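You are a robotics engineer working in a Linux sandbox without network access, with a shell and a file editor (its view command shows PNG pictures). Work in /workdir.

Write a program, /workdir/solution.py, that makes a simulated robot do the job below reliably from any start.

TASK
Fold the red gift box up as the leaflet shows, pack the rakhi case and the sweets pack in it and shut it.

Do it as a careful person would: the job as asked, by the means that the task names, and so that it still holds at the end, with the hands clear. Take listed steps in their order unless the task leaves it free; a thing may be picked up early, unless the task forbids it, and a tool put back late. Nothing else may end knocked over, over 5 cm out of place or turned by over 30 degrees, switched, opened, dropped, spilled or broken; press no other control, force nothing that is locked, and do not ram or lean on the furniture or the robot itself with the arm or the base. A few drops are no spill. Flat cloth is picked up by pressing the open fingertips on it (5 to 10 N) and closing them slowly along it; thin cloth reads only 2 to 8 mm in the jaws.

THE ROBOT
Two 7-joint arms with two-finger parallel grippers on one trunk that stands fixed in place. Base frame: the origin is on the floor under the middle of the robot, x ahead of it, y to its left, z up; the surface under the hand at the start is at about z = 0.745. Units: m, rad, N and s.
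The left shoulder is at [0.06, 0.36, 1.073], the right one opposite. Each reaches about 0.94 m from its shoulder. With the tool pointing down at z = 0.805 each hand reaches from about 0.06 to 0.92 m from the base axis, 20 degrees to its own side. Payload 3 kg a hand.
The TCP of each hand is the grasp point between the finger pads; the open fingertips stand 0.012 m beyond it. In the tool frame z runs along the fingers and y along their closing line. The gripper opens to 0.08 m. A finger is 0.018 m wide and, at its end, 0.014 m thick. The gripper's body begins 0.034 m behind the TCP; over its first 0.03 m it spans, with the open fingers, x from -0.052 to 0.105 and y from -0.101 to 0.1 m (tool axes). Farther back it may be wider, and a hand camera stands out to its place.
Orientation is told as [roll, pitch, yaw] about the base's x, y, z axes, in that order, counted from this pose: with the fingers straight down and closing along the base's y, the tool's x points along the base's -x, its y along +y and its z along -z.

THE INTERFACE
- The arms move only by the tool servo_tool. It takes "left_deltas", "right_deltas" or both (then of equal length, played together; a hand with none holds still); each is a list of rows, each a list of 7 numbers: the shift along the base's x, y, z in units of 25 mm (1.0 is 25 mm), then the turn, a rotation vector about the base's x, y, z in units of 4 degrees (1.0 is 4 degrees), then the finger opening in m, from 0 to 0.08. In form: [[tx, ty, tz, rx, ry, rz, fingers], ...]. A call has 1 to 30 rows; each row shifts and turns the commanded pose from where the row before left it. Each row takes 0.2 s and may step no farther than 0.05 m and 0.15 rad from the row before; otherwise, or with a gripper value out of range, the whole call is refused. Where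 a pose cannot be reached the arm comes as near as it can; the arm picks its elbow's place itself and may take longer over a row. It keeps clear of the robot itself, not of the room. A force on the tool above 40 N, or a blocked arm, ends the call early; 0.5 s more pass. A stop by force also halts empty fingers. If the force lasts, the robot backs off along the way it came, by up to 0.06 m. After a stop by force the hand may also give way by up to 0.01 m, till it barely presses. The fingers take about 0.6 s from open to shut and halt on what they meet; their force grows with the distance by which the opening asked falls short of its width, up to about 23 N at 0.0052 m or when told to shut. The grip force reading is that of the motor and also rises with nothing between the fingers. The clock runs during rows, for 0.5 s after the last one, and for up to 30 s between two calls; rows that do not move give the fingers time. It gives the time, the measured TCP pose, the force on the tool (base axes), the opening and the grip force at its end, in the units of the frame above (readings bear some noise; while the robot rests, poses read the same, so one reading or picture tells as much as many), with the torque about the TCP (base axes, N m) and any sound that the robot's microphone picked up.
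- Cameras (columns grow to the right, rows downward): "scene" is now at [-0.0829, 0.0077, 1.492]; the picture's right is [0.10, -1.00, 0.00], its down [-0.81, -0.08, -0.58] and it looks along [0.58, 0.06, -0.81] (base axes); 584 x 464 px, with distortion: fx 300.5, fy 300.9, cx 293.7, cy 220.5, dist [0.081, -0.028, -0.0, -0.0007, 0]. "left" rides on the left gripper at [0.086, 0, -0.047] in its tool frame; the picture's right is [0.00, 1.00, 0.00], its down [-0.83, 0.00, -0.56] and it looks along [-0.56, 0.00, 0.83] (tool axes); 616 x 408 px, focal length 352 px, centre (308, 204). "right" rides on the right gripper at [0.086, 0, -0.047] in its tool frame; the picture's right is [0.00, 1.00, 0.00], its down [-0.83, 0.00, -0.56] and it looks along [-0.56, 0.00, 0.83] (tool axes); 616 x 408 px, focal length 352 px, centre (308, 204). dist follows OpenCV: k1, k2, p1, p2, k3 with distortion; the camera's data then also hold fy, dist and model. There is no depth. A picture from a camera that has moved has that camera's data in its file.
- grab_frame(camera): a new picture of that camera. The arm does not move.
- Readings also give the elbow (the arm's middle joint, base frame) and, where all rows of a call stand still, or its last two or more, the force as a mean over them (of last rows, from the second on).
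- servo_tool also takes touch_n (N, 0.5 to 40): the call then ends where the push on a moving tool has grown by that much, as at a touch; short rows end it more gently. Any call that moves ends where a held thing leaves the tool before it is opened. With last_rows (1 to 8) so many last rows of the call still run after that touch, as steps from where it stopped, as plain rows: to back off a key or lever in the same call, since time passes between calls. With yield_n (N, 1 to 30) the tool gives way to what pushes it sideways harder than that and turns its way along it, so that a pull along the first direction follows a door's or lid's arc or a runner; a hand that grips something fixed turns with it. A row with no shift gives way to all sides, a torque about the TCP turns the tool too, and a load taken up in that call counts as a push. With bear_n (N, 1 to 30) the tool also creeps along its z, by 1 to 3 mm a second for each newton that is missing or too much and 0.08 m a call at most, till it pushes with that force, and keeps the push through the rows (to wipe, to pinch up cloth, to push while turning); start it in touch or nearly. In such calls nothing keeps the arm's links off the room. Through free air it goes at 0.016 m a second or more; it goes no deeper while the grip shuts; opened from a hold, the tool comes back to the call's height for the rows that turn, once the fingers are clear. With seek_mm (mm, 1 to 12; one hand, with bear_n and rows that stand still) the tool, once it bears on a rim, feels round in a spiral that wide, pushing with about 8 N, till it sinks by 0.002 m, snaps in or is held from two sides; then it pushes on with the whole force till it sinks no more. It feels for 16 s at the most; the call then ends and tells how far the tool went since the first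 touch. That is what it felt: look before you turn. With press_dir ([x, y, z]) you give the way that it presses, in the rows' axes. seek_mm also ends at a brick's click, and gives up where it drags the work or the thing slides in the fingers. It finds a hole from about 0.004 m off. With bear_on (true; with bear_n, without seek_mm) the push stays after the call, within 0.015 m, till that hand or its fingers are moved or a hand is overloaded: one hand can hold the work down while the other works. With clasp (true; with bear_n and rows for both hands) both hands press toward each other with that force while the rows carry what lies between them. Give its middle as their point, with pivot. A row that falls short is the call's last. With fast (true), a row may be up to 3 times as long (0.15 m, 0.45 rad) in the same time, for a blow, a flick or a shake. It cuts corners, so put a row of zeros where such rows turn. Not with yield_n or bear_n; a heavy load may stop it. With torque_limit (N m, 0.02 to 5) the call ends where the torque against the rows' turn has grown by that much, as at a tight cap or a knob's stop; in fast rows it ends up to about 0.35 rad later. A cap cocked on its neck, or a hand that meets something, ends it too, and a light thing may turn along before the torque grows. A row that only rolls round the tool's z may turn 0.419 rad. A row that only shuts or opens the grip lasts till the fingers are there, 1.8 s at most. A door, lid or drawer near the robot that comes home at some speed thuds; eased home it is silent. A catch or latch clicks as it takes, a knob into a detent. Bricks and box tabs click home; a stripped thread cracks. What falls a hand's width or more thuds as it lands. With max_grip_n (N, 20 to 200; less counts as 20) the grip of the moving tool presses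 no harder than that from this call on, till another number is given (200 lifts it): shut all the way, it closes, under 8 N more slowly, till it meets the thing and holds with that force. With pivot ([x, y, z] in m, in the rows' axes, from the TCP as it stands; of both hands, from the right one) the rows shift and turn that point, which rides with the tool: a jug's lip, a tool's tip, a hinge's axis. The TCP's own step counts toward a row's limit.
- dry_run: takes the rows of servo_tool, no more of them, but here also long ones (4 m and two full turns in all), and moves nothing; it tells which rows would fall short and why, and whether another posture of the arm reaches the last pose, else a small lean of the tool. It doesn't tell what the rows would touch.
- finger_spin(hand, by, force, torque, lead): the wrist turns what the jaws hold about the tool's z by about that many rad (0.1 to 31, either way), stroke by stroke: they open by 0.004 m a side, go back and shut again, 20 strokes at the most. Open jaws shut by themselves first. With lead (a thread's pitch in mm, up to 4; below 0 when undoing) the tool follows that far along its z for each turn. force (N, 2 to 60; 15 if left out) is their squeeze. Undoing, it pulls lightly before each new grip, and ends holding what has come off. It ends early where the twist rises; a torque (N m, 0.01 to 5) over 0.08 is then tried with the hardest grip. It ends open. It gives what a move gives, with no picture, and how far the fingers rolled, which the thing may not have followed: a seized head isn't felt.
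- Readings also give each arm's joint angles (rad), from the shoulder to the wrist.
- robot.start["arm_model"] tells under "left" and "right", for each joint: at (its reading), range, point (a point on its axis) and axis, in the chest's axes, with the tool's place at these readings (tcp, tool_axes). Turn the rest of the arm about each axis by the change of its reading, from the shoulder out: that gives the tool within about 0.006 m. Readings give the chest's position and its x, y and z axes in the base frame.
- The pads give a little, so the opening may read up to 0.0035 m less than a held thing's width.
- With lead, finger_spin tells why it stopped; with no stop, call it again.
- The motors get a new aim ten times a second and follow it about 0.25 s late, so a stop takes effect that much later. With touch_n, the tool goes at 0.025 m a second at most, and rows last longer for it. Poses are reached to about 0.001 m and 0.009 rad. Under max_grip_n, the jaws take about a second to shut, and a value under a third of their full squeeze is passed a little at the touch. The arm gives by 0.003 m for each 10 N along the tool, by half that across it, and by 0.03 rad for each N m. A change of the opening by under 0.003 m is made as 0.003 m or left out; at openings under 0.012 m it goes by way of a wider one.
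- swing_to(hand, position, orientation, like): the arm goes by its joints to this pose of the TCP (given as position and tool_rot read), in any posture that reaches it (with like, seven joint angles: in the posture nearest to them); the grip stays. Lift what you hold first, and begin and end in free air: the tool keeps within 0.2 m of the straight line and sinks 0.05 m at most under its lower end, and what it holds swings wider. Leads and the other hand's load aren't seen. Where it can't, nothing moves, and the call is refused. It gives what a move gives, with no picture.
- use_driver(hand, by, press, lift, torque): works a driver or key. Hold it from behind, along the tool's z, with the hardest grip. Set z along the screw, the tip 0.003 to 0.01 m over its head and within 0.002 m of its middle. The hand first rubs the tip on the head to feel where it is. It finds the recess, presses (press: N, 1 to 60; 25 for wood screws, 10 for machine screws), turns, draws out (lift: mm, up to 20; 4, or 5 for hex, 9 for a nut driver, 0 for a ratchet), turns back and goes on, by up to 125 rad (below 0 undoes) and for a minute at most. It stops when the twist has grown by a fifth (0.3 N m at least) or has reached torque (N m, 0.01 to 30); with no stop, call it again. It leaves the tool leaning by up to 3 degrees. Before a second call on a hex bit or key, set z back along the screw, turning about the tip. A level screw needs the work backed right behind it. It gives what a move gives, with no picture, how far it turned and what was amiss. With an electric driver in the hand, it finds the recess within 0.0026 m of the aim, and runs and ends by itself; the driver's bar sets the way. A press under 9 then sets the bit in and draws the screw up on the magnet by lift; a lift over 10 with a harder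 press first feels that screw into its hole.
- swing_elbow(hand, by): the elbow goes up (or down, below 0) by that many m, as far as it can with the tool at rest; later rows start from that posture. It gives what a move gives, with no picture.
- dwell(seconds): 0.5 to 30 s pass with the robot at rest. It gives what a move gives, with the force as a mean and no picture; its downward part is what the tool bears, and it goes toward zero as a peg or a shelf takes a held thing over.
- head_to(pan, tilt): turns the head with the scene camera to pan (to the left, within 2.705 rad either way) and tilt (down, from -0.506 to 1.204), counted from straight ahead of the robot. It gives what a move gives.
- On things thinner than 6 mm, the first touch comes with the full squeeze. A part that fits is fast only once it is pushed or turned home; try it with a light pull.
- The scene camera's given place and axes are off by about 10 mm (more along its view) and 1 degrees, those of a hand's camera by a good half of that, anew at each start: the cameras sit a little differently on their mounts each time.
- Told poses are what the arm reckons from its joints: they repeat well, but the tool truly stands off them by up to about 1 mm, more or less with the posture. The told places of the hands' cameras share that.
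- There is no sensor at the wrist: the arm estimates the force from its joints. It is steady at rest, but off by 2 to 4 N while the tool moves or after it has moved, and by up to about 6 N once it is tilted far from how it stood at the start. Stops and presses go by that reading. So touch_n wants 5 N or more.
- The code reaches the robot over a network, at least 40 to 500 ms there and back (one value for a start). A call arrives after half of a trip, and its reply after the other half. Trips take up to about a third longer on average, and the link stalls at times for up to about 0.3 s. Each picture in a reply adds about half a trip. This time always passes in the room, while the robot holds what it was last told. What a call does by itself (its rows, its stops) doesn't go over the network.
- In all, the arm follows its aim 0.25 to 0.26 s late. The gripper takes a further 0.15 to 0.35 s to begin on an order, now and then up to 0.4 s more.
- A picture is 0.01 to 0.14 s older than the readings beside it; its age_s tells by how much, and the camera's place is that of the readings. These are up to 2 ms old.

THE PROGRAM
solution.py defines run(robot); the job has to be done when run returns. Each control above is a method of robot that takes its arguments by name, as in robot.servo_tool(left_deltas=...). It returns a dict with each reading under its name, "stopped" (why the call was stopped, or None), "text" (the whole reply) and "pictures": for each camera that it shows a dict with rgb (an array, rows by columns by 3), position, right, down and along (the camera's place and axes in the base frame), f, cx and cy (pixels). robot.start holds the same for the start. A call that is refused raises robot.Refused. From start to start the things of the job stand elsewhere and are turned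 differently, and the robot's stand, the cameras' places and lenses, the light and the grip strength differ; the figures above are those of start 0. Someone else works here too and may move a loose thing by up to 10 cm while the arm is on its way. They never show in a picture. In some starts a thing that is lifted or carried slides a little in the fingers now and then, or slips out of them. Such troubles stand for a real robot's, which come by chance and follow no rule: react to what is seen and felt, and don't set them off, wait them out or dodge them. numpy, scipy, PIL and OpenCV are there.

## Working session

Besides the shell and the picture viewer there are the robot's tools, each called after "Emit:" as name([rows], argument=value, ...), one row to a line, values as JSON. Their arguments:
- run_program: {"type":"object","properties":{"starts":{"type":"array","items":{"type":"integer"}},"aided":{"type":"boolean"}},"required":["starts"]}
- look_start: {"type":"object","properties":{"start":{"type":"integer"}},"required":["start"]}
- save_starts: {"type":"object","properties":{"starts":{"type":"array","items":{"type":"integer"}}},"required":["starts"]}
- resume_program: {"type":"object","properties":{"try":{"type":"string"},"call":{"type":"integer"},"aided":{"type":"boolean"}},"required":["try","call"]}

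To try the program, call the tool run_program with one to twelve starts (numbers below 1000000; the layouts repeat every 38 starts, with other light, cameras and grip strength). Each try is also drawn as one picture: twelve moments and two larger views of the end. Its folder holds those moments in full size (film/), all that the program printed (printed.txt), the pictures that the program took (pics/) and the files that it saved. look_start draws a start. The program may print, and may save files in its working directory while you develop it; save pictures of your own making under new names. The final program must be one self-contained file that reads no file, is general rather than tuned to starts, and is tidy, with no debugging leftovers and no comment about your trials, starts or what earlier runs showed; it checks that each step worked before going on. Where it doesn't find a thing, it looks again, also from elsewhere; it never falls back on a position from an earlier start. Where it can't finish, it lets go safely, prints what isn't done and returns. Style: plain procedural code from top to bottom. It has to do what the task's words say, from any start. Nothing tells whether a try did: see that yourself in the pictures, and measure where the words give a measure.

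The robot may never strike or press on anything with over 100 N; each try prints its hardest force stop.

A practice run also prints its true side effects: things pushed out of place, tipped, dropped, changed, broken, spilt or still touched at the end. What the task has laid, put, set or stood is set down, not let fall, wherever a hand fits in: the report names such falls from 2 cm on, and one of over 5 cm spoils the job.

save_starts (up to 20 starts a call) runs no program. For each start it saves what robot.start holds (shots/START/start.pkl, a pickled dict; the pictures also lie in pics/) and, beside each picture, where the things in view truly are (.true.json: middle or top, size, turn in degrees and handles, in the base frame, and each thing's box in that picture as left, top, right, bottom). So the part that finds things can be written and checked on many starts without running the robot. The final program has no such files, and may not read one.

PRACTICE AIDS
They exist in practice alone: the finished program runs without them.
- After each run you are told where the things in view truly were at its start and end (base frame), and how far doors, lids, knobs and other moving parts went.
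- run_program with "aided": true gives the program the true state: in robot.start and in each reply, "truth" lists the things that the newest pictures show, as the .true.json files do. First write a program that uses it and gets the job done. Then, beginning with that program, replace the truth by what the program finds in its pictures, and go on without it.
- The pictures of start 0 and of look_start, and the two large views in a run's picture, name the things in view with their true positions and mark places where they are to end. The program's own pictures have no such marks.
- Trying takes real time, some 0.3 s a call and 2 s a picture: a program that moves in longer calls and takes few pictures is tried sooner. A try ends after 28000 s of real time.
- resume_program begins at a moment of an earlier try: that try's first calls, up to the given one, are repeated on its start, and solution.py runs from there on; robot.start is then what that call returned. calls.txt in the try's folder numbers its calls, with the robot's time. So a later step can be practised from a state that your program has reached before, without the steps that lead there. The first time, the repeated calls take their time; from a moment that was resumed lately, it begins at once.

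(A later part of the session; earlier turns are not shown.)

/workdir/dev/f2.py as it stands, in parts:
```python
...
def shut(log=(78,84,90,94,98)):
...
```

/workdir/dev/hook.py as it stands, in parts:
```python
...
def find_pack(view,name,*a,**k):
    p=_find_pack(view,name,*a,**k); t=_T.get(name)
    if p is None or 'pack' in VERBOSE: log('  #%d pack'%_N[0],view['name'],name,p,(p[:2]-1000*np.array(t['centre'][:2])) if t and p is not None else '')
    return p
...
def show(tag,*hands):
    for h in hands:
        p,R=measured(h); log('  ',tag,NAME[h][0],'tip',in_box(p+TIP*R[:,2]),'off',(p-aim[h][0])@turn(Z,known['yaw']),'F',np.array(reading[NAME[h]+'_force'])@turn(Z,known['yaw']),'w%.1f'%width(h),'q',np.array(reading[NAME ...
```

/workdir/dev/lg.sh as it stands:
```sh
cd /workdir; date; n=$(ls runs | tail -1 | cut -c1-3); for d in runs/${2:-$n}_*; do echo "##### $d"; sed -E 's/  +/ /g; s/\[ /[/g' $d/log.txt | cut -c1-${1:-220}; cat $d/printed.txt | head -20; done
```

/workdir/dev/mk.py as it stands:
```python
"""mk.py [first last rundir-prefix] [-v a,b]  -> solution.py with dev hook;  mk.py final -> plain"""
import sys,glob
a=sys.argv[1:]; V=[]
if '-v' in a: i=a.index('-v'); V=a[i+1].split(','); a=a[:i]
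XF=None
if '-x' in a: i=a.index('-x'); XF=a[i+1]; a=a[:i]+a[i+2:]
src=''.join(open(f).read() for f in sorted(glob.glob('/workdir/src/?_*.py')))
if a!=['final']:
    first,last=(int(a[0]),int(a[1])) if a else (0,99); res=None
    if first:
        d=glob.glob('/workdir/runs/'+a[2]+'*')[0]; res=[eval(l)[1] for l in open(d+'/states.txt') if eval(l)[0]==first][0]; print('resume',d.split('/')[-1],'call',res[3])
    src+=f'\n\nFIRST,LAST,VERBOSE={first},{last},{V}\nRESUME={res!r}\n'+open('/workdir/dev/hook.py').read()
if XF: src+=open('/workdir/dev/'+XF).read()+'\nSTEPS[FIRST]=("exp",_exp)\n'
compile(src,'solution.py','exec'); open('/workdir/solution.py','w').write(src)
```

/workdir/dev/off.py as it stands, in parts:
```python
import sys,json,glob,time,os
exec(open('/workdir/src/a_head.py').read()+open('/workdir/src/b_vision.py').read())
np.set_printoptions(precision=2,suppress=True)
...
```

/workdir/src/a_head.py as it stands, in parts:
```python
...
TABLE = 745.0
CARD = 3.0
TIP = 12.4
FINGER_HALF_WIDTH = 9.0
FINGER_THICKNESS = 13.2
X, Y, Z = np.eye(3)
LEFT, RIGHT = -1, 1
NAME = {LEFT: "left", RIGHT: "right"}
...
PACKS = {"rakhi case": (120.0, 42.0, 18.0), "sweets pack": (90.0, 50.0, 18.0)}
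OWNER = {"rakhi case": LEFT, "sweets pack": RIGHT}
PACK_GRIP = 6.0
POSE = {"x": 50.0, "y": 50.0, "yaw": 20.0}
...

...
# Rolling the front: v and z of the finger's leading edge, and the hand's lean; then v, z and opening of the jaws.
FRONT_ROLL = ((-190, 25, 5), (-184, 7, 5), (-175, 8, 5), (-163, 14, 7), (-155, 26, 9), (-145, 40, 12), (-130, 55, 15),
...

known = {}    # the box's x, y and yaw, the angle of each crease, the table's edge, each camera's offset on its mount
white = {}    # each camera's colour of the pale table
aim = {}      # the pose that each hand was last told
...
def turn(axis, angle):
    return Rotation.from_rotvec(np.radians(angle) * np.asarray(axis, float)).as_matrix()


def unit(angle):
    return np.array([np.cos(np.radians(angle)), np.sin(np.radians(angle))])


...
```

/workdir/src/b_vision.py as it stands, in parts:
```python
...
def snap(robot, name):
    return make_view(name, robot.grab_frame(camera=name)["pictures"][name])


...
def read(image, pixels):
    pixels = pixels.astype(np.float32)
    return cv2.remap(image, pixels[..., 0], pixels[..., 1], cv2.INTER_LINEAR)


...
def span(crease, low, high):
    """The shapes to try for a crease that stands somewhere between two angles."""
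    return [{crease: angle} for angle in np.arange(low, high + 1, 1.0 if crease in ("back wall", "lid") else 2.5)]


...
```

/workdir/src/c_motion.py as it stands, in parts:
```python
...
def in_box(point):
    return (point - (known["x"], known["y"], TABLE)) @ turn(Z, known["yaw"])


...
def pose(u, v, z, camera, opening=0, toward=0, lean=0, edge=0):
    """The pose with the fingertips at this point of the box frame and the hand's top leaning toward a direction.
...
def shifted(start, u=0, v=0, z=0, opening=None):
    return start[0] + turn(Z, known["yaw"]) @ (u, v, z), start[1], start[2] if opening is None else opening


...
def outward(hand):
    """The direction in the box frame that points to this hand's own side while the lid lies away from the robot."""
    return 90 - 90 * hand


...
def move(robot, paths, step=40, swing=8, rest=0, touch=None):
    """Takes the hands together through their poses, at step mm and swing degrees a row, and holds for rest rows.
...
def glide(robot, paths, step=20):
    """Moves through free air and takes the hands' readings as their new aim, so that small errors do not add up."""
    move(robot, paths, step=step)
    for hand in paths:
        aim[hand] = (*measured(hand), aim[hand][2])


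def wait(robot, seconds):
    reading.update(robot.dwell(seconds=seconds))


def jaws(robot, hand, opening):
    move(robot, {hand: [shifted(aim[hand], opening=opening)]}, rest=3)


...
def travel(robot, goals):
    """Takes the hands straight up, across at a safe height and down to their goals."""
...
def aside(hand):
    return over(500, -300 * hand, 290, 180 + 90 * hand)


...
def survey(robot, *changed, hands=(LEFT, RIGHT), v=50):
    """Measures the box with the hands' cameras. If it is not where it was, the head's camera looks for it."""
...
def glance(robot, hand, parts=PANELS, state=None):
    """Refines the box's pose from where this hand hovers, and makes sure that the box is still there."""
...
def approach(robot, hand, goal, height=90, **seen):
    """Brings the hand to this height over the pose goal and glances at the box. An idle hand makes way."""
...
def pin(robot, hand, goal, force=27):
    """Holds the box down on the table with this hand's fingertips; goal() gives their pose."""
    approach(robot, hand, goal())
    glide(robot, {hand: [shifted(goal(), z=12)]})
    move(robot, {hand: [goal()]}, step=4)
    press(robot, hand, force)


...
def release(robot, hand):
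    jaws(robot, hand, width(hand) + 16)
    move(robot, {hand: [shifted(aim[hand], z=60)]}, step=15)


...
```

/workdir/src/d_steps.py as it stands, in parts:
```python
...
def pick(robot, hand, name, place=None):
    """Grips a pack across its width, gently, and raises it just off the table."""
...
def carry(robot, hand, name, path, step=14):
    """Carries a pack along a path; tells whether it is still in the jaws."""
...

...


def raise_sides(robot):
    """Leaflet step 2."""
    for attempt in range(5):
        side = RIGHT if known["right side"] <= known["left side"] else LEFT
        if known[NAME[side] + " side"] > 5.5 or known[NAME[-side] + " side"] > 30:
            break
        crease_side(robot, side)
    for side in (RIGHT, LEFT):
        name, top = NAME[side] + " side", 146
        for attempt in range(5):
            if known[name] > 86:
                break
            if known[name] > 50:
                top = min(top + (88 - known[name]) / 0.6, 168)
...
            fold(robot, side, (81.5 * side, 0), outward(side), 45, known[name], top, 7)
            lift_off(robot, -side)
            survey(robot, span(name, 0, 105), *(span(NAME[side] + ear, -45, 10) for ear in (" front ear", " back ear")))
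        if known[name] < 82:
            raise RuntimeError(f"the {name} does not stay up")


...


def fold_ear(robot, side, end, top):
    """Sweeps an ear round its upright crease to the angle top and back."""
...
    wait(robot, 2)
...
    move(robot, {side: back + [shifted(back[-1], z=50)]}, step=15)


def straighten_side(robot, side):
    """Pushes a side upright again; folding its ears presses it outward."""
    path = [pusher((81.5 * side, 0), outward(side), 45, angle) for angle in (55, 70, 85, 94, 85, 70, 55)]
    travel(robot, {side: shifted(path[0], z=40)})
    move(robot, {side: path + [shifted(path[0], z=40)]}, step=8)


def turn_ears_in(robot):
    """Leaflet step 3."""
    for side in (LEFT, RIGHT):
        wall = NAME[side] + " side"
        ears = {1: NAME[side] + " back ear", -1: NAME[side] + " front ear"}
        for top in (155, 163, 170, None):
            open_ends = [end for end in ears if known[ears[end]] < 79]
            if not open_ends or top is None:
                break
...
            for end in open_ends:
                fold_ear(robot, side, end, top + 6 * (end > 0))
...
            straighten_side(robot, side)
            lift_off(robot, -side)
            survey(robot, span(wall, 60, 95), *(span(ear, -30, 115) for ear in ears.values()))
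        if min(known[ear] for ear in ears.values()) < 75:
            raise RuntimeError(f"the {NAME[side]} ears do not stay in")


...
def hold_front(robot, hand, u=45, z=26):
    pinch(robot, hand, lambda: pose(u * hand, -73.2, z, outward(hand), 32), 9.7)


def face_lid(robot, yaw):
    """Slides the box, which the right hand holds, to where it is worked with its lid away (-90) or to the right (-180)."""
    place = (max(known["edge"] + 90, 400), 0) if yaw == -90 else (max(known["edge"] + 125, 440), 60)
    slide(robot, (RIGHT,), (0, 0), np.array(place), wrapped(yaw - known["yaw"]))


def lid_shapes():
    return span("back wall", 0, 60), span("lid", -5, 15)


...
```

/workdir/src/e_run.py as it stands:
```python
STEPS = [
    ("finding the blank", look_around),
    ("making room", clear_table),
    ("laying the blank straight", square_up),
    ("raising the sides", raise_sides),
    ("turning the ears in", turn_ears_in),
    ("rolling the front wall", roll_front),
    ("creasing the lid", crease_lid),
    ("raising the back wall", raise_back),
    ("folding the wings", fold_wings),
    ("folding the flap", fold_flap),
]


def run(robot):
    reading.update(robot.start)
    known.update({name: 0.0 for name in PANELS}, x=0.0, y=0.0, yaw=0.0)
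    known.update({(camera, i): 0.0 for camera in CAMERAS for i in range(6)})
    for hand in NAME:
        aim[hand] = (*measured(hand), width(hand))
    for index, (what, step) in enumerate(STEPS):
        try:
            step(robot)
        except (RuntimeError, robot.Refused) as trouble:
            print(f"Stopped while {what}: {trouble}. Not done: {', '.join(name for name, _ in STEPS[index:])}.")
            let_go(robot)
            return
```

```bash
cd /workdir && bash dev/lg.sh 200 | sed -E 's/ w0.0//'; ls runs/065*/pics | tail -6
```

```text
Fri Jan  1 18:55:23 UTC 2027
##### runs/065_start28
== step 4 _exp t=420 call=177
 start l tip [-115.2 -87.3 49.9] off [0. 0. 0.] F [0.1 -1.4 0.4] q [0.5 0.2 0.2 2.8 0.7 0.1 -1.6] LS=80 RS=88 LFE=-14 RFE=-17 LBE=88 RBE=-17
 start r tip [54.9 -0.5 2.4] off [0. 0. 0.] F [4.1 2. 23.4] w79.9 q [0.6 0.5 0.1 2.4 -0.1 0.3 -0.8] 
 -36 l tip [-116.7 -85.6 28.3] off [0. 0. 0.5] F [-0.2 -1.2 1.7] q [0.4 0.3 0.3 2.7 0.8 0.1 -1.7] 
 R F [4.5 1.8 24.1] [54.9 -0.5 14.8]
 -22 l tip [-110.2 -88.9 29.5] off [-0.1 0.9 0.4] F [-0.3 -0.4 0.8] q [0.4 0.3 0.3 2.7 0.8 0.1 -1.7] 
 R F [3.8 2.3 23. ] [54.9 -0.5 14.8]
 -9 l tip [-103. -99.2 31.2] off [-0.2 0.4 0.7] F [-0.2 -0.5 1.2] q [0.4 0.3 0.3 2.7 0.8 0.1 -1.7] LFE=-9
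 R F [3.8 2. 23.4] [54.9 -0.5 14.8]
 5 l tip [-95. -108.9 32.5] off [0.1 0.4 0.5] F [-0.4 0.4 0.2] q [0.5 0.3 0.3 2.7 0.9 0.1 -1.7] LS=83 LFE=-0
 R F [4.6 2.1 23.5] [54.8 -0.5 14.8]
 19 l tip [-87.5 -116.5 33.7] off [0.1 0.3 0.2] F [-0.7 0.2 1.8] q [0.5 0.3 0.3 2.7 0.9 0.1 -1.6] LS=89 LFE=7
 R F [3.6 2.1 23. ] [54.8 -0.5 14.8]
 32 l tip [-80.4 -115.6 35. ] off [0. -0.6 0.1] F [-1.5 -0.9 0.1] q [0.6 0.3 0.3 2.7 0.8 0.1 -1.6] LS=92 LFE=19
 R F [3.6 1.8 23.7] [54.8 -0.5 14.8]
 46 l tip [-74.7 -110.5 35.9] off [-0.4 -0.2 -0.3] F [-0.9 -2.4 -0.5] q [0.6 0.3 0.3 2.7 0.8 0.1 -1.6] LFE=33
 R F [3.4 1.7 23.7] [54.8 -0.5 14.8]
 60 l tip [-69.3 -104.3 39.1] off [0. -0. -0.3] F [-0.7 -1.3 -0.6] q [0.6 0.3 0.2 2.7 0.8 0.1 -1.5] LFE=52
 R F [3.5 1.8 23.7] [54.7 -0.5 14.8]
 73 l tip [-64. -97.5 42.1] off [0.3 -0.3 0.4] F [-1. -2.5 -0.3] q [0.6 0.3 0.2 2.7 0.7 0.1 -1.5] LFE=71
 R F [3.5 2. 23.1] [54.7 -0.5 14.8]
 87 l tip [-56.6 -90.1 42.5] off [0.1 -0.6 0.5] F [-1.2 -2.3 -0.9] q [0.7 0.3 0.2 2.7 0.7 0.1 -1.4] LFE=87
 R F [3.6 1.8 23.7] [54.8 -0.5 14.8]
 100 l tip [-52.1 -83.8 42.1] off [-1.3 -2. 0.1] F [-5.8 -6.1 2.6] q [0.7 0.3 0.1 2.6 0.6 0.1 -1.4] LFE=92
 R F [5.4 4.5 25.3] [55.5 0. 15. ]
 114 l tip [-49.8 -77.5 41.1] off [-1.4 -3.3 0.9] F [-5.2 -9.4 5.2] q [0.7 0.3 0.1 2.6 0.6 0.2 -1.4] LFE=98
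 R F [7.2 6.5 24.7] [55.6 1. 14.9]
 128 l tip [-51.7 -67.4 38.4] off [0.3 -0.2 1.1] F [-0.4 -1.5 1.5] q [0.7 0.3 0.1 2.6 0.6 0.1 -1.4] LFE=126
 R F [7.4 5.9 25.2] [55.6 1. 14.9]
 141 l tip [-56.6 -61.8 37.1] off [0.5 -0.4 1.2] F [0.2 -1.1 0.9] q [0.6 0.3 0.1 2.6 0.6 0.2 -1.5] LS=87 LFE=142
 R F [7.1 6. 25. ] [55.5 1. 14.9]
 155 l tip [-63.3 -57. 35.5] off [0.2 -0.1 0.8] F [0.7 -1.3 0.9] q [0.6 0.3 0.1 2.6 0.6 0.2 -1.5] LS=80 LFE=151
 R F [7. 5.8 25. ] [55.5 1. 14.9]
 end l tip [-63.3 -57. 35.5] off [0.2 -0.1 0.8] F [0.7 -1.3 0.9] q [0.6 0.3 0.1 2.6 0.6 0.2 -1.5] 
 end r tip [55.4 1. 2.5] off [0.5 1.5 0.1] F [7. 5.8 25. ] w79.6 q [0.6 0.5 0.1 2.4 -0.1 0.3 -0.8] 
END box(454,5,-92) err(-5.0,2.0,2.0) LS=80 RS=88 LFE=150 RFE=-17 LBE=88 RBE=-17 FW=0 WT=0 IW=-0 BW=0 LID=-0 LW=1 RW=1 edge 241.0
258_scene.json
258_scene.png
259_left.json
259_left.png
260_right.json
260_right.png
```

```bash
cd /workdir && python3 - <<'E'
p='src/d_steps.py'; s=open(p).read()
a=s.index('def ear_pusher'); b=s.index('def straighten_side')
s=s[:a]+'''def ear_pusher(side, end, angle):
    """Shut fingertips behind the front (end -1) or back (end 1) ear at this angle. As the ear crosses the floor's
    slot they slide up and toward its crease, which draws the side outward and keeps the ear from dropping in."""
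    slope, radius, z = (np.interp(angle, EAR_SWEEP[0], row) for row in EAR_SWEEP[1:])
    behind = CARD / 2 + np.abs(unit(angle)) @ (FINGER_HALF_WIDTH, FINGER_THICKNESS)
    inward, along = radius * unit(90 - angle) + behind * unit(180 - angle)
    return pose(side * (80 + 41 * unit(slope)[0] - inward), end * (73 + along), z, outward(side), 0, outward(side), 10)


def fold_ear(robot, side, end, top):
    """Sweeps an ear round its upright crease to the angle top and back."""
    start = known[f"{NAME[side]} {'front' if end < 0 else 'back'} ear"] - 25
    approach(robot, side, ear_pusher(side, end, start), 60)
    glide(robot, {side: [shifted(ear_pusher(side, end, start), z=24)]})
    move(robot, {side: [ear_pusher(side, end, angle) for angle in np.linspace(start, top, 23)]}, step=8)
    wait(robot, 2)
    back = [shifted(ear_pusher(side, end, angle), z=3) for angle in np.linspace(top, 65, 7)[1:]]
    move(robot, {side: back + [shifted(back[-1], z=50)]}, step=15)


'''+s[b:]
s=s.replace('''def hold_floor(robot, hand, u):
    pin(robot, hand, lambda: pose(u * hand, 0, CARD, outward(hand), 80))''','''def hold_floor(robot, hand, u, force):
    pin(robot, hand, lambda: pose(u * hand, 0, CARD, outward(hand), 80), force)''')
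s=s.replace("hold_floor(robot, -side, 45)","hold_floor(robot, -side, 50, 26)").replace("hold_floor(robot, -side, 55)","hold_floor(robot, -side, 58, 22)")
s=s.replace('''                known[ears[end]] = 85
                survey(robot, span(wall, 60, 95), hands=(side,))
''','''                known.update({ears[end]: 85, wall: 80})
''')
open(p,'w').write(s)
p='src/a_head.py'; s=open(p).read()
s=s.replace('''# Rolling the front''','''# Sweeping an ear: its angle, the angle of its side, and the fingertips' distance from its crease and their height.
EAR_SWEEP = ((-60, 0, 45, 68, 105, 130, 155, 175), (76, 82, 89, 89, 82, 80, 79, 79), (33, 33, 37, 39, 26, 30, 25, 21),
             (28, 29, 28, 28, 36, 36, 35, 35))
# Rolling the front''')
open(p,'w').write(s)
E
cat > dev/x1.py <<'E'

def _exp(robot):
    global fold_ear
    def fold_ear(robot, side, end, top):
        start = known[f"{NAME[side]} {'front' if end < 0 else 'back'} ear"] - 25
        approach(robot, side, ear_pusher(side, end, start), 60)
        glide(robot, {side: [shifted(ear_pusher(side, end, start), z=24)]})
        A=np.linspace(start, top, 23)
        for i,j in ((0,10),(10,13),(13,15),(15,16),(16,17),(17,19),(19,23)):
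            move(robot, {side: [ear_pusher(side, end, angle) for angle in A[i:j]]}, step=8)
            if end<0 or j==23: show('%.0f'%A[j-1],side)
        wait(robot, 2)
        back = [shifted(ear_pusher(side, end, angle), z=3) for angle in np.linspace(top, 65, 7)[1:]]
        move(robot, {side: back + [shifted(back[-1], z=50)]}, step=15)
    turn_ears_in(robot)
E
python3 dev/mk.py 4 99 064 -x x1.py -v roll_front,tip_box,slide,pin_lid
```

```text
resume 064_start28 call 177
```

Emit:
resume_program(try="064_start28", call=177, aided=true)

```text
start 28: the program ran to its end; ended at 428 s after 22 calls; force stops 0; side effects: none; picture: runs/066_start28/film.png
truly, at the start (base frame, m): red gift box middle [0.448, -0.031, 0.746], turned -123.0 degrees; rakhi case middle [0.478, 0.246, 0.754], turned 172.0 degrees; red gift box inside top [0.45, -0.032, 0.748], turned -123.0 degrees; sweets pack middle [0.444, -0.319, 0.754], turned -96.0 degrees; red gift box right lid wing middle [0.563, -0.216, 0.746], turned to 0.0 degrees (shut 90.0, open 0.0); red gift box left side middle [0.504, 0.056, 0.746], turned to 0.0 degrees (shut 90.0, open 0.0); red gift box left back ear middle [0.587, 0.003, 0.746], turned to 0.0 degrees (shut 90.0, open 0.0); red gift box left front ear middle [0.419, 0.111, 0.746], turned to -0.0 degrees (shut 90.0, open 0.0); red gift box right back ear middle [0.476, -0.172, 0.746], turned to 0.0 degrees (shut 90.0, open 0.0); red gift box lid flap middle [0.687, -0.183, 0.746], turned to 0.0 degrees (shut 90.0, open 0.0); red gift box lid middle [0.611, -0.135, 0.746], turned to 0.0 degrees (shut 90.0, open 0.0); red gift box left lid wing middle [0.664, -0.058, 0.746], turned to 0.0 degrees (shut 90.0, open 0.0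); red gift box back wall middle [0.532, -0.085, 0.746], turned to -0.0 degrees (shut 90.0, open 0.0); orange t-shirt middle [0.671, 0.405, 0.777], its own corners (two of the hem, then the upper outer ends) [[0.592, 0.4, 0.746], [0.664, 0.408, 0.746], [0.72, 0.306, 0.746], [0.616, 0.482, 0.746]], the middle of its top edge [0.755, 0.382, 0.75], 20% lying open; red gift box front wall middle [0.365, 0.022, 0.746], turned to -0.0 degrees (shut 90.0, open 0.0); red gift box right side middle [0.392, -0.119, 0.746], turned to 0.0 degrees (shut 90.0, open 0.0)
truly, at the end (base frame, m): red gift box middle [0.439, 0.007, 0.747], turned -83.0 degrees; rakhi case middle [0.44, 0.375, 0.754], turned 180.0 degrees; red gift box inside top [0.441, 0.007, 0.748], turned -83.0 degrees; sweets pack middle [0.441, -0.375, 0.754], turned 180.0 degrees; orange t-shirt middle [0.671, 0.405, 0.777], its own corners (two of the hem, then the upper outer ends) [[0.592, 0.4, 0.746], [0.664, 0.408, 0.746], [0.72, 0.306, 0.746], [0.616, 0.482, 0.746]], the middle of its top edge [0.755, 0.382, 0.75], 20% lying open; red gift box left back ear middle [0.527, 0.1, 0.769], turned to 0.9 degrees (shut 90.0, open 0.0); red gift box left side middle [0.429, 0.089, 0.769], turned to 87.7 degrees (shut 90.0, open 0.0); red gift box right side middle [0.449, -0.075, 0.769], turned to 88.0 degrees (shut 90.0, open 0.0); red gift box right back ear middle [0.547, -0.071, 0.769], turned to -16.6 degrees (shut 90.0, open 0.0); red gift box left lid wing middle [0.623, 0.123, 0.747], turned to 1.4 degrees (shut 90.0, open 0.0); red gift box right front ear middle [0.35, -0.095, 0.769], turned to -16.6 degrees (shut 90.0, open 0.0); red gift box left front ear middle [0.328, 0.084, 0.769], turned to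 -14.0 degrees (shut 90.0, open 0.0); red gift box right lid wing middle [0.645, -0.063, 0.747], turned to 1.3 degrees (shut 90.0, open 0.0); red gift box back wall middle [0.538, 0.019, 0.747], turned to -0.0 degrees (shut 90.0, open 0.0); red gift box lid middle [0.631, 0.03, 0.747], turned to 0.0 degrees (shut 90.0, open 0.0); red gift box front wall middle [0.341, -0.005, 0.747], turned to 0.8 degrees (shut 90.0, open 0.0)
truly, parts that move: red gift box right lid wing turns from 90 (shut) to 0 (open) degrees: 0 at the start, 0 to 1.6 on the way, 1.3 at the end; red gift box left side turns from 90 (shut) to 0 (open) degrees: 0 at the start, 0 to 147.3 on the way, 87.7 at the end; red gift box left back ear turns from 90 (shut) to 0 (open) degrees: 0 at the start, -30.8 to 19.8 on the way, 0.9 at the end; red gift box left front ear turns from 90 (shut) to 0 (open) degrees: -0 at the start, -30.8 to 0.1 on the way, -14 at the end; red gift box right back ear turns from 90 (shut) to 0 (open) degrees: 0 at the start, -35.4 to 0.1 on the way, -16.6 at the end; red gift box lid flap turns from 90 (shut) to 0 (open) degrees: 0 at the start, 0 to 0 on the way, 0 at the end; red gift box lid turns from 90 (shut) to 0 (open) degrees: 0 at the start, -0.1 to 8.7 on the way, 0 at the end; red gift box left lid wing turns from 90 (shut) to 0 (open) degrees: 0 at the start, 0 to 1.6 on the way, 1.4 at the end
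Stopped while exp: the box has moved. Not done: exp, rolling the front wall, creasing the lid, raising the back wall, folding the wings, folding the flap, end.
```

```bash
cd /workdir && bash dev/lg.sh 200 | sed -E 's/ w0.0//'
```

```text
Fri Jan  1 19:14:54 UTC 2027
##### runs/066_start28
== step 4 _exp t=385 call=177
 161 l tip [-65.2 59.4 39.8] off [1.3 4.2 4.8] F [2. 7.4 6.8] q [0.4 0.5 0.2 2.3 0.2 0.3 -1.3] LS=122 RS=88 LFE=-14 RFE=-17 RBE=-17
FAIL RuntimeError('the box has moved')
END box(454,4,-92) err(15.5,-3.1,-8.8) LS=88 RS=88 LFE=-14 RFE=-17 LBE=1 RBE=-17 FW=1 WT=0 IW=0 BW=-0 LID=0 LW=1 RW=1 edge 241.0
Stopped while exp: the box has moved. Not done: exp, rolling the front wall, creasing the lid, raising the back wall, folding the wings, folding the flap, end.
```

```bash
cd /workdir && python3 - <<'E'
p='src/a_head.py'; s=open(p).read()
a=s.index('EAR_SWEEP'); b=s.index('# Rolling the front')
s=s[:a]+'''EAR_SWEEP = ((-60, -20, 0, 45, 68, 105, 130, 155, 175), (78, 82, 85, 88, 88, 82, 80, 79, 79),
             (42, 48, 55, 46, 39, 26, 30, 25, 21), (20, 20, 20, 21, 24, 35, 36, 35, 35))
'''+s[b:]
open(p,'w').write(s)
p='src/d_steps.py'; s=open(p).read()
s=s.replace("shifted(ear_pusher(side, end, start), z=24)","shifted(ear_pusher(side, end, start), z=32)").replace("ear_pusher(side, end, start), 60)","ear_pusher(side, end, start), 70)")
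s=s.replace("back = [shifted(ear_pusher(side, end, angle), z=3) for angle in np.linspace(top, 65, 7)[1:]]\n    move(robot, {side: back + [shifted(back[-1], z=50)]}, step=15)",
"back = [ear_pusher(side, end, angle) for angle in np.linspace(top, 65, 7)[1:]]\n    move(robot, {side: back + [shifted(back[-1], z=60)]}, step=15)")
open(p,'w').write(s)
E
sed -i 's/start), 60)/start), 70)/; s/z=24/z=32/; s/shifted(ear_pusher(side, end, angle), z=3)/ear_pusher(side, end, angle)/; s/z=50/z=60/; s/((0,10),(10,13)/((0,7),(7,10),(10,13)/; s/if end<0 or j==23: show/if side<0 or j==23: show/' dev/x1.py
python3 dev/mk.py 4 99 064 -x x1.py -v roll_front,tip_box,slide,pin_lid
```

```text
resume 064_start28 call 177
```

Emit:
resume_program(try="064_start28", call=177, aided=true)

```text
start 28: the program ran to its end; ended at 528 s after 73 calls; force stops 0; side effects: none; picture: runs/067_start28/film.png
truly, at the start (base frame, m): red gift box middle [0.448, -0.031, 0.746], turned -123.0 degrees; rakhi case middle [0.478, 0.246, 0.754], turned 172.0 degrees; red gift box inside top [0.45, -0.032, 0.748], turned -123.0 degrees; sweets pack middle [0.444, -0.319, 0.754], turned -96.0 degrees; red gift box right lid wing middle [0.563, -0.216, 0.746], turned to 0.0 degrees (shut 90.0, open 0.0); red gift box left side middle [0.504, 0.056, 0.746], turned to 0.0 degrees (shut 90.0, open 0.0); red gift box left back ear middle [0.587, 0.003, 0.746], turned to 0.0 degrees (shut 90.0, open 0.0); red gift box left front ear middle [0.419, 0.111, 0.746], turned to -0.0 degrees (shut 90.0, open 0.0); red gift box right back ear middle [0.476, -0.172, 0.746], turned to 0.0 degrees (shut 90.0, open 0.0); red gift box lid flap middle [0.687, -0.183, 0.746], turned to 0.0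 degrees (shut 90.0, open 0.0); red gift box lid middle [0.611, -0.135, 0.746], turned to 0.0 degrees (shut 90.0, open 0.0); red gift box left lid wing middle [0.664, -0.058, 0.746], turned to 0.0 degrees (shut 90.0, open 0.0); red gift box back wall middle [0.532, -0.085, 0.746], turned to -0.0 degrees (shut 90.0, open 0.0); orange t-shirt middle [0.671, 0.405, 0.777], its own corners (two of the hem, then the upper outer ends) [[0.592, 0.4, 0.746], [0.664, 0.408, 0.746], [0.72, 0.306, 0.746], [0.616, 0.482, 0.746]], the middle of its top edge [0.755, 0.382, 0.75], 20% lying open; red gift box front wall middle [0.365, 0.022, 0.746], turned to -0.0 degrees (shut 90.0, open 0.0); red gift box right side middle [0.392, -0.119, 0.746], turned to 0.0 degrees (shut 90.0, open 0.0)
truly, at the end (base frame, m): red gift box middle [0.452, 0.004, 0.747], turned -92.0 degrees; rakhi case middle [0.44, 0.375, 0.754], turned 180.0 degrees; red gift box inside top [0.454, 0.004, 0.748], turned -92.0 degrees; sweets pack middle [0.441, -0.375, 0.754], turned 180.0 degrees; orange t-shirt middle [0.671, 0.405, 0.777], its own corners (two of the hem, then the upper outer ends) [[0.592, 0.4, 0.746], [0.664, 0.408, 0.746], [0.72, 0.306, 0.746], [0.616, 0.482, 0.746]], the middle of its top edge [0.755, 0.382, 0.75], 20% lying open; red gift box left side middle [0.455, 0.086, 0.769], turned to 88.1 degrees (shut 90.0, open 0.0); red gift box right side middle [0.45, -0.081, 0.769], turned to 79.6 degrees (shut 90.0, open 0.0); red gift box left back ear middle [0.528, 0.059, 0.77], turned to 88.4 degrees (shut 90.0, open 0.0); red gift box right back ear middle [0.524, -0.059, 0.773], turned to 89.7 degrees (shut 90.0, open 0.0); red gift box left front ear middle [0.38, 0.06, 0.77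], turned to 87.6 degrees (shut 90.0, open 0.0); red gift box right front ear middle [0.376, -0.051, 0.774], turned to 87.8 degrees (shut 90.0, open 0.0); red gift box left lid wing middle [0.651, 0.092, 0.747], turned to 1.3 degrees (shut 90.0, open 0.0); red gift box right lid wing middle [0.645, -0.096, 0.747], turned to 1.3 degrees (shut 90.0, open 0.0); red gift box back wall middle [0.552, 0.001, 0.747], turned to -0.0 degrees (shut 90.0, open 0.0); red gift box front wall middle [0.353, 0.007, 0.747], turned to 0.1 degrees (shut 90.0, open 0.0); red gift box lid middle [0.645, -0.002, 0.746], turned to 0.0 degrees (shut 90.0, open 0.0)
truly, parts that move: red gift box right lid wing turns from 90 (shut) to 0 (open) degrees: 0 at the start, 0 to 1.3 on the way, 1.3 at the end; red gift box left side turns from 90 (shut) to 0 (open) degrees: 0 at the start, 0 to 90.6 on the way, 88.1 at the end; red gift box left back ear turns from 90 (shut) to 0 (open) degrees: 0 at the start, -14.1 to 156.7 on the way, 88.4 at the end; red gift box left front ear turns from 90 (shut) to 0 (open) degrees: -0 at the start, -14.1 to 155.7 on the way, 87.6 at the end; red gift box right back ear turns from 90 (shut) to 0 (open) degrees: 0 at the start, -16.6 to 158.7 on the way, 89.7 at the end; red gift box lid flap turns from 90 (shut) to 0 (open) degrees: 0 at the start, 0 to 0.1 on the way, 0.1 at the end; red gift box lid turns from 90 (shut) to 0 (open) degrees: 0 at the start, 0 to 0 on the way, 0 at the end; red gift box left lid wing turns from 90 (shut) to 0 (open) degrees: 0 at the start, 0 to 1.4 on the way, 1.3 at the end
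Stopped while exp: a hand could not reach its place. Not done: exp, rolling the front wall, creasing the lid, raising the back wall, folding the wings, folding the flap, end.
```

```bash
cd /workdir && bash dev/lg.sh 200 | sed -E 's/ w0.0//; s/ q \[[^]]*\]//; s/ off \[[^]]*\]//'
```

```text
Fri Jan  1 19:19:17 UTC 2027
##### runs/067_start28
== step 4 _exp t=385 call=177
 15 l tip [-82.1 126.7 20.2] F [0.1 -1.1 0.3] LS=88 RS=88 LFE=-14 RFE=-17 LBE=15 RBE=-17
 42 l tip [-62.2 118.6 20.7] F [-1.9 -0.6 -0.4] LBE=43
 70 l tip [-51.2 103. 24.1] F [-0.2 0.9 0.6] LS=85 LBE=69
 88 l tip [-51.7 89.5 30. ] F [0.9 1. 1.1] LS=84 LBE=88
 97 l tip [-54.2 85.6 32. ] F [0.2 0.5 0.1] LS=81 LBE=93
 106 l tip [-55.2 82.4 34.7] F [-0.3 0.6 0.1] LBE=101
 125 l tip [-52.2 71.2 35.9] F [-0.1 0.3 0.9] LBE=121
 161 l tip [-65.2 55.1 35. ] F [1.1 0.2 0.8] LS=78 LBE=157
 #197 glance left [-1.7 1.1 -0. ] box(453,5,-92) err(-0.8,-0.1,0.2)
 14 l tip [-83.8 -126.9 20.7] F [-0.2 -1. 1. ] LS=84 LFE=13 LBE=88
 41 l tip [-64.8 -120.2 21.2] F [-0.6 -0.7 -0.7] LS=89 LFE=38
 67 l tip [-52.8 -104.7 23.9] F [-0.2 -1.6 0. ] LFE=65
 85 l tip [-52.5 -91.5 28.9] F [-0.8 -1.6 0.9] LS=85 LFE=84
 93 l tip [-54.1 -87.1 31.6] F [0.3 -1.8 0.8] LS=83 LFE=91
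 102 l tip [-56.5 -84.1 33.6] F [-0.2 -2.4 0. ] LS=80 LFE=99
 120 l tip [-53.9 -75. 35.8] F [0.6 -1.8 -0.1] LFE=118
 155 l tip [-63.8 -56.8 34.7] F [0.1 -1.8 0.3] LFE=156
#215 t=459 survey ok=0.91 box(453,5,-92) err(-0.6,-0.4,0.3) LS=88/88 LFE=87/88 LBE=97/88 0.7s
 161 r tip [66.5 54.4 34.1] F [0.9 -0.2 0.5] LS=88 RS=78 LFE=88 RBE=159
 #235 glance right [-0.9 -1.2 0.2] box(453,4,-92) err(-0.1,-0.2,0.4)
 155 r tip [63.4 -56.1 35.2] F [1.4 1.2 1.1] RFE=155 RBE=90
 NOTE #247 glide<travel right hand out of reach, approached as far as the arm can: row 1 (row 1: the arm would meet the other arm; short by 0.012 m and 0.0 rad)
FAIL RuntimeError('a hand could not reach its place')
END box(453,4,-92) err(0.9,-0.2,0.4) LS=88 RS=80 LFE=88 RFE=88 LBE=88 RBE=90 FW=0 WT=-0 IW=-0 BW=-0 LID=0 LW=1 RW=1 FL=0 edge 241.0
Stopped while exp: a hand could not reach its place. Not done: exp, rolling the front wall, creasing the lid, raising the back wall, folding the wings, folding the flap, end.
```

```bash
cd /workdir && python3 - <<'E'
p='src/d_steps.py'; s=open(p).read()
s=s.replace("move(robot, {side: back + [shifted(back[-1], z=60)]}, step=15)","move(robot, {side: back + [shifted(back[-1], u=12 * side, z=32), shifted(back[-1], u=60 * side, z=60)]}, step=15)")
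s=s.replace("for top in (155, 163, 170, None):","for top in (150, 158, 166, None):").replace("top + 6 * (end > 0)","top + 10 * (end > 0)")
s=s.replace("if known[ears[end]] < 79]","if known[ears[end]] < 75]").replace("ears.values()) < 75:","ears.values()) < 72:")
s+='''

# ---------------------------------------------------------------- packing and shutting

def lies_in_tray(robot, hand, name):
    travel(robot, {hand: pose(0, SEAT[name], 115, outward(hand), 80)})
    place = find_pack(snap(robot, NAME[hand]), name, CARD)
    if place is None:
        return False
    u, v, _ = in_box(np.array([place[0], place[1], TABLE]))
    half = np.abs(turn(Z, place[2] - known["yaw"])) @ PACKS[name] / 2
    return abs(u) + half[0] < 76 and -62 < v - half[1] and v + half[1] < 75


def pack(robot, name):
    """Carries a pack low over the table, just over a side wall, and sets it down on the box's floor."""
    hand, (length, across, _) = OWNER[name], PACKS[name]

    def held(u, z):
        return pose(hand * u, SEAT[name], PACK_GRIP + z, outward(hand), across - 4)

    for attempt in range(4):
        travel(robot, {side: aside(side) for side in NAME})
        if lies_in_tray(robot, hand, name):
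            return
        pick(robot, hand, name)
        beside = 110 + length / 2
        if carry(robot, hand, name, [held(beside + 30, 8), held(beside, 8)]):
            glance(robot, hand)
            if carry(robot, hand, name, [held(beside, 50), held(0, 50), held(0, CARD + 6)]):
                move(robot, {hand: [held(0, CARD - 0.5)]}, step=3, touch=8)
        jaws(robot, hand, across + 5)
        move(robot, {hand: [shifted(aim[hand], z=50)]}, step=12)
        survey(robot, *lid_shapes(), v=100)
    raise RuntimeError(f"the {name} does not lie in the box")


def pack_all(robot):
    for name in PACKS:
        pack(robot, name)


def lid_pusher(wall, lid, distance, lean):
    """The right hand's forward finger behind the lid, at this distance from the lid's crease."""
    slope = wall + lid
    reach = LID * unit(slope) - (LID - distance) * unit(90 - lean) if slope < 90 - lean else distance * unit(slope)
    v, z = (76.5, CARD / 2) + WALL * unit(wall) + CARD / 2 * unit(slope - 90) + reach
    return pose(0, v, z, 0, 70, 90, lean, -35 - FINGER_THICKNESS)


def lid_hook(lid, v, lean=30):
    """The right hand with one finger behind the back wall, at v, and the other on the lid, which stands at this angle."""
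    slope = unit(90 - lid)
    z = max(WALL + CARD / 2 + (CARD / 2 + (76.5 - v + ahead * unit(lean)[0]) * slope[1]) / slope[0] - ahead * unit(lean)[1]
            for ahead in (70, 70 + FINGER_THICKNESS))
    return pose(0, v, z, 0, 70, 90, lean, 35)


def front_fingers(v, z):
    return pose(0, v, z, -90, 50, -90, 30, -FINGER_HALF_WIDTH)


def flap_tucker(lid, flap, distance, gap=0):
    """The left hand's fingertips in front of the flap, at this distance from its crease."""
    crease = (76.5, WALL + CARD / 2) + LID * unit(90 + lid)
    return front_fingers(*(crease + distance * unit(90 + lid + flap) + (CARD / 2 + gap) * unit(lid + flap)))


def shut_shapes():
    """The shapes to try for the back wall and the lid, from open to shut."""
    return [{"back wall": wall, "lid": lid} for wall in range(30, 91, 4) for lid in range(0, 96, 4) if lid < 2 * wall - 40]


def is_shut():
    return known["back wall"] > 80 and known["back wall"] + known["lid"] > 175


def shut_lid(robot):
    """Leaflet step 9. The right hand brings the lid over while the left backs the box up and then tucks the flap in."""
    for attempt in range(4):
        if is_shut():
            return
        hold_front(robot, RIGHT, 40)
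        face_lid(robot, -180)
        release(robot, RIGHT)
        survey(robot, shut_shapes(), v=100)
        travel(robot, {RIGHT: shifted(lid_pusher(*LID_SWING[0]), v=30, z=90), LEFT: front_fingers(-100, 100)})
        glance(robot, LEFT)
        glide(robot, {RIGHT: [shifted(lid_pusher(*LID_SWING[0]), v=30)], LEFT: [front_fingers(-92, 32)]})
        move(robot, {LEFT: [front_fingers(-78.5, 32)]}, step=5)
        move(robot, {RIGHT: [lid_pusher(*stage) for stage in LID_SWING]}, step=8)
        glide(robot, {LEFT: [front_fingers(-120, 35), front_fingers(-125, 65)]}, step=15)
        move(robot, {RIGHT: [lid_hook(56, 83, 32), lid_hook(64, 81), lid_hook(70, 80), lid_hook(71, 77)]}, step=5, rest=1)
        move(robot, {LEFT: [flap_tucker(71, 55, 28, 4)]}, step=10)
        move(robot, {LEFT: [flap_tucker(71, flap, 28) for flap in (65, 80, 95, 104)]}, step=4, rest=1)
        move(robot, {RIGHT: [lid_hook(75, 77), lid_hook(78, 77)], LEFT: [flap_tucker(75, 104, 23), flap_tucker(78, 104, 17)]}, step=3, rest=1)
        move(robot, {LEFT: [shifted(aim[LEFT], v=-40, z=10)]}, step=6)
        move(robot, {RIGHT: [lid_hook(84, 78), lid_hook(90, 78)]}, step=3)
        wait(robot, 8)
        move(robot, {RIGHT: [shifted(aim[RIGHT], v=6, z=12)]}, step=3)
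        move(robot, {RIGHT: [shifted(aim[RIGHT], v=40, z=30)]}, step=10)
        known["flap"] = 90
        survey(robot, shut_shapes(), v=0)
    raise RuntimeError("the lid does not stay shut")


'''
open(p,'w').write(s)
p='src/a_head.py'; s=open(p).read()
s=s.replace('''PACK_GRIP = 6.0''','''SEAT = {"rakhi case": -26.0, "sweets pack": 41.0}
PACK_GRIP = 6.0''').replace('CARD = 3.0\n','CARD = 3.0\nWALL = 45.1\nLID = 143.2\n')
s=s.replace('''
known = {}''','''# Bringing the lid over: the angles of the back wall and the lid, the finger's distance from their crease, and its lean.
LID_SWING = ((30, 0, 130, 30), (40, 0, 130, 30), (52, 1, 130, 30), (64, 3, 128, 30), (76, 5, 126, 32), (88, 8, 122, 36),
             (90, 18, 108, 40), (90, 28, 90, 40), (90, 36, 80, 40), (90, 46, 78, 36))

known = {}''',1)
open(p,'w').write(s)
p='src/e_run.py'; s=open(p).read()
s=s.replace('''    ("folding the flap", fold_flap),
''','''    ("folding the flap", fold_flap),
    ("packing the gifts", pack_all),
    ("shutting the lid", shut_lid),
''')
open(p,'w').write(s)
E
python3 dev/mk.py 4 99 064 -v roll_front,tip_box,slide,pin_lid
```

```text
resume 064_start28 call 177
```

Emit:
resume_program(try="064_start28", call=177, aided=true)

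```text
start 28: the program ran to its end; ended at 924 s after 240 calls; force stops 0; side effects: none; picture: runs/068_start28/film.png
truly, at the start (base frame, m): red gift box middle [0.448, -0.031, 0.746], turned -123.0 degrees; rakhi case middle [0.478, 0.246, 0.754], turned 172.0 degrees; red gift box inside top [0.45, -0.032, 0.748], turned -123.0 degrees; sweets pack middle [0.444, -0.319, 0.754], turned -96.0 degrees; red gift box right lid wing middle [0.563, -0.216, 0.746], turned to 0.0 degrees (shut 90.0, open 0.0); red gift box left side middle [0.504, 0.056, 0.746], turned to 0.0 degrees (shut 90.0, open 0.0); red gift box left back ear middle [0.587, 0.003, 0.746], turned to 0.0 degrees (shut 90.0, open 0.0); red gift box left front ear middle [0.419, 0.111, 0.746], turned to -0.0 degrees (shut 90.0, open 0.0); red gift box right back ear middle [0.476, -0.172, 0.746], turned to 0.0 degrees (shut 90.0, open 0.0); red gift box lid flap middle [0.687, -0.183, 0.746], turned to 0.0 degrees (shut 90.0, open 0.0); red gift box lid middle [0.611, -0.135, 0.746], turned to 0.0 degrees (shut 90.0, open 0.0); red gift box left lid wing middle [0.664, -0.058, 0.746], turned to 0.0 degrees (shut 90.0, open 0.0); red gift box back wall middle [0.532, -0.085, 0.746], turned to -0.0 degrees (shut 90.0, open 0.0); orange t-shirt middle [0.671, 0.405, 0.777], its own corners (two of the hem, then the upper outer ends) [[0.592, 0.4, 0.746], [0.664, 0.408, 0.746], [0.72, 0.306, 0.746], [0.616, 0.482, 0.746]], the middle of its top edge [0.755, 0.382, 0.75], 20% lying open; red gift box front wall middle [0.365, 0.022, 0.746], turned to -0.0 degrees (shut 90.0, open 0.0); red gift box right side middle [0.392, -0.119, 0.746], turned to 0.0 degrees (shut 90.0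, open 0.0)
truly, at the end (base frame, m): red gift box middle [0.412, -0.002, 0.788], turned -90.0 degrees; rakhi case middle [0.44, 0.375, 0.754], turned 180.0 degrees; red gift box inside top [0.414, -0.002, 0.789], turned -90.0 degrees; sweets pack middle [0.441, -0.375, 0.754], turned 180.0 degrees; red gift box right side middle [0.424, -0.083, 0.807], turned to 89.9 degrees (shut 90.0, open 0.0); red gift box left side middle [0.424, 0.08, 0.807], turned to 89.4 degrees (shut 90.0, open 0.0); orange t-shirt middle [0.671, 0.405, 0.777], its own corners (two of the hem, then the upper outer ends) [[0.592, 0.4, 0.746], [0.664, 0.408, 0.746], [0.72, 0.306, 0.746], [0.616, 0.482, 0.746]], the middle of its top edge [0.755, 0.382, 0.75], 20% lying open; red gift box right front ear middle [0.363, -0.054, 0.847], turned to 89.6 degrees (shut 90.0, open 0.0); red gift box left front ear middle [0.363, 0.052, 0.848], turned to 89.6 degrees (shut 90.0, open 0.0); red gift box wall top middle [0.375, -0.002, 0.867], turned to 84.6 degrees (shut 90.0, open 0.0); red gift box right back ear middle [0.487, -0.058, 0.766], turned to 86.7 degrees (shut 90.0, open 0.0); red gift box left back ear middle [0.487, 0.055, 0.767], turned to 87.3 degrees (shut 90.0, open 0.0); red gift box right lid wing middle [0.596, -0.077, 0.764], turned to 95.4 degrees (shut 90.0, open 0.0); red gift box left lid wing middle [0.596, 0.092, 0.752], turned to 18.0 degrees (shut 90.0, open 0.0); red gift box inner wall middle [0.366, -0.002, 0.846], turned to 94.5 degrees (shut 90.0, open 0.0); red gift box front wall middle [0.36, -0.002, 0.849], turned to 89.4 degrees (shut 90.0, open 0.0)
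truly, parts that move: red gift box right lid wing turns from 90 (shut) to 0 (open) degrees: 0 at the start, 0 to 160.7 on the way, 95.4 at the end; red gift box left side turns from 90 (shut) to 0 (open) degrees: 0 at the start, 0 to 90.6 on the way, 89.4 at the end; red gift box left back ear turns from 90 (shut) to 0 (open) degrees: 0 at the start, -14.1 to 156.2 on the way, 87.3 at the end; red gift box left front ear turns from 90 (shut) to 0 (open) degrees: -0 at the start, -14.1 to 148.8 on the way, 89.6 at the end; red gift box right back ear turns from 90 (shut) to 0 (open) degrees: 0 at the start, -16.6 to 154.5 on the way, 86.7 at the end; red gift box lid flap turns from 90 (shut) to 0 (open) degrees: 0 at the start, 0 to 29.8 on the way, 13.5 at the end; red gift box lid turns from 90 (shut) to 0 (open) degrees: 0 at the start, -0.4 to 2 on the way, -0 at the end; red gift box left lid wing turns from 90 (shut) to 0 (open) degrees: 0 at the start, 0 to 37.5 on the way, 18 at the end
Stopped while folding the wings: the box does not look as it should. Not done: folding the wings, folding the flap, packing the gifts, shutting the lid, end.
```

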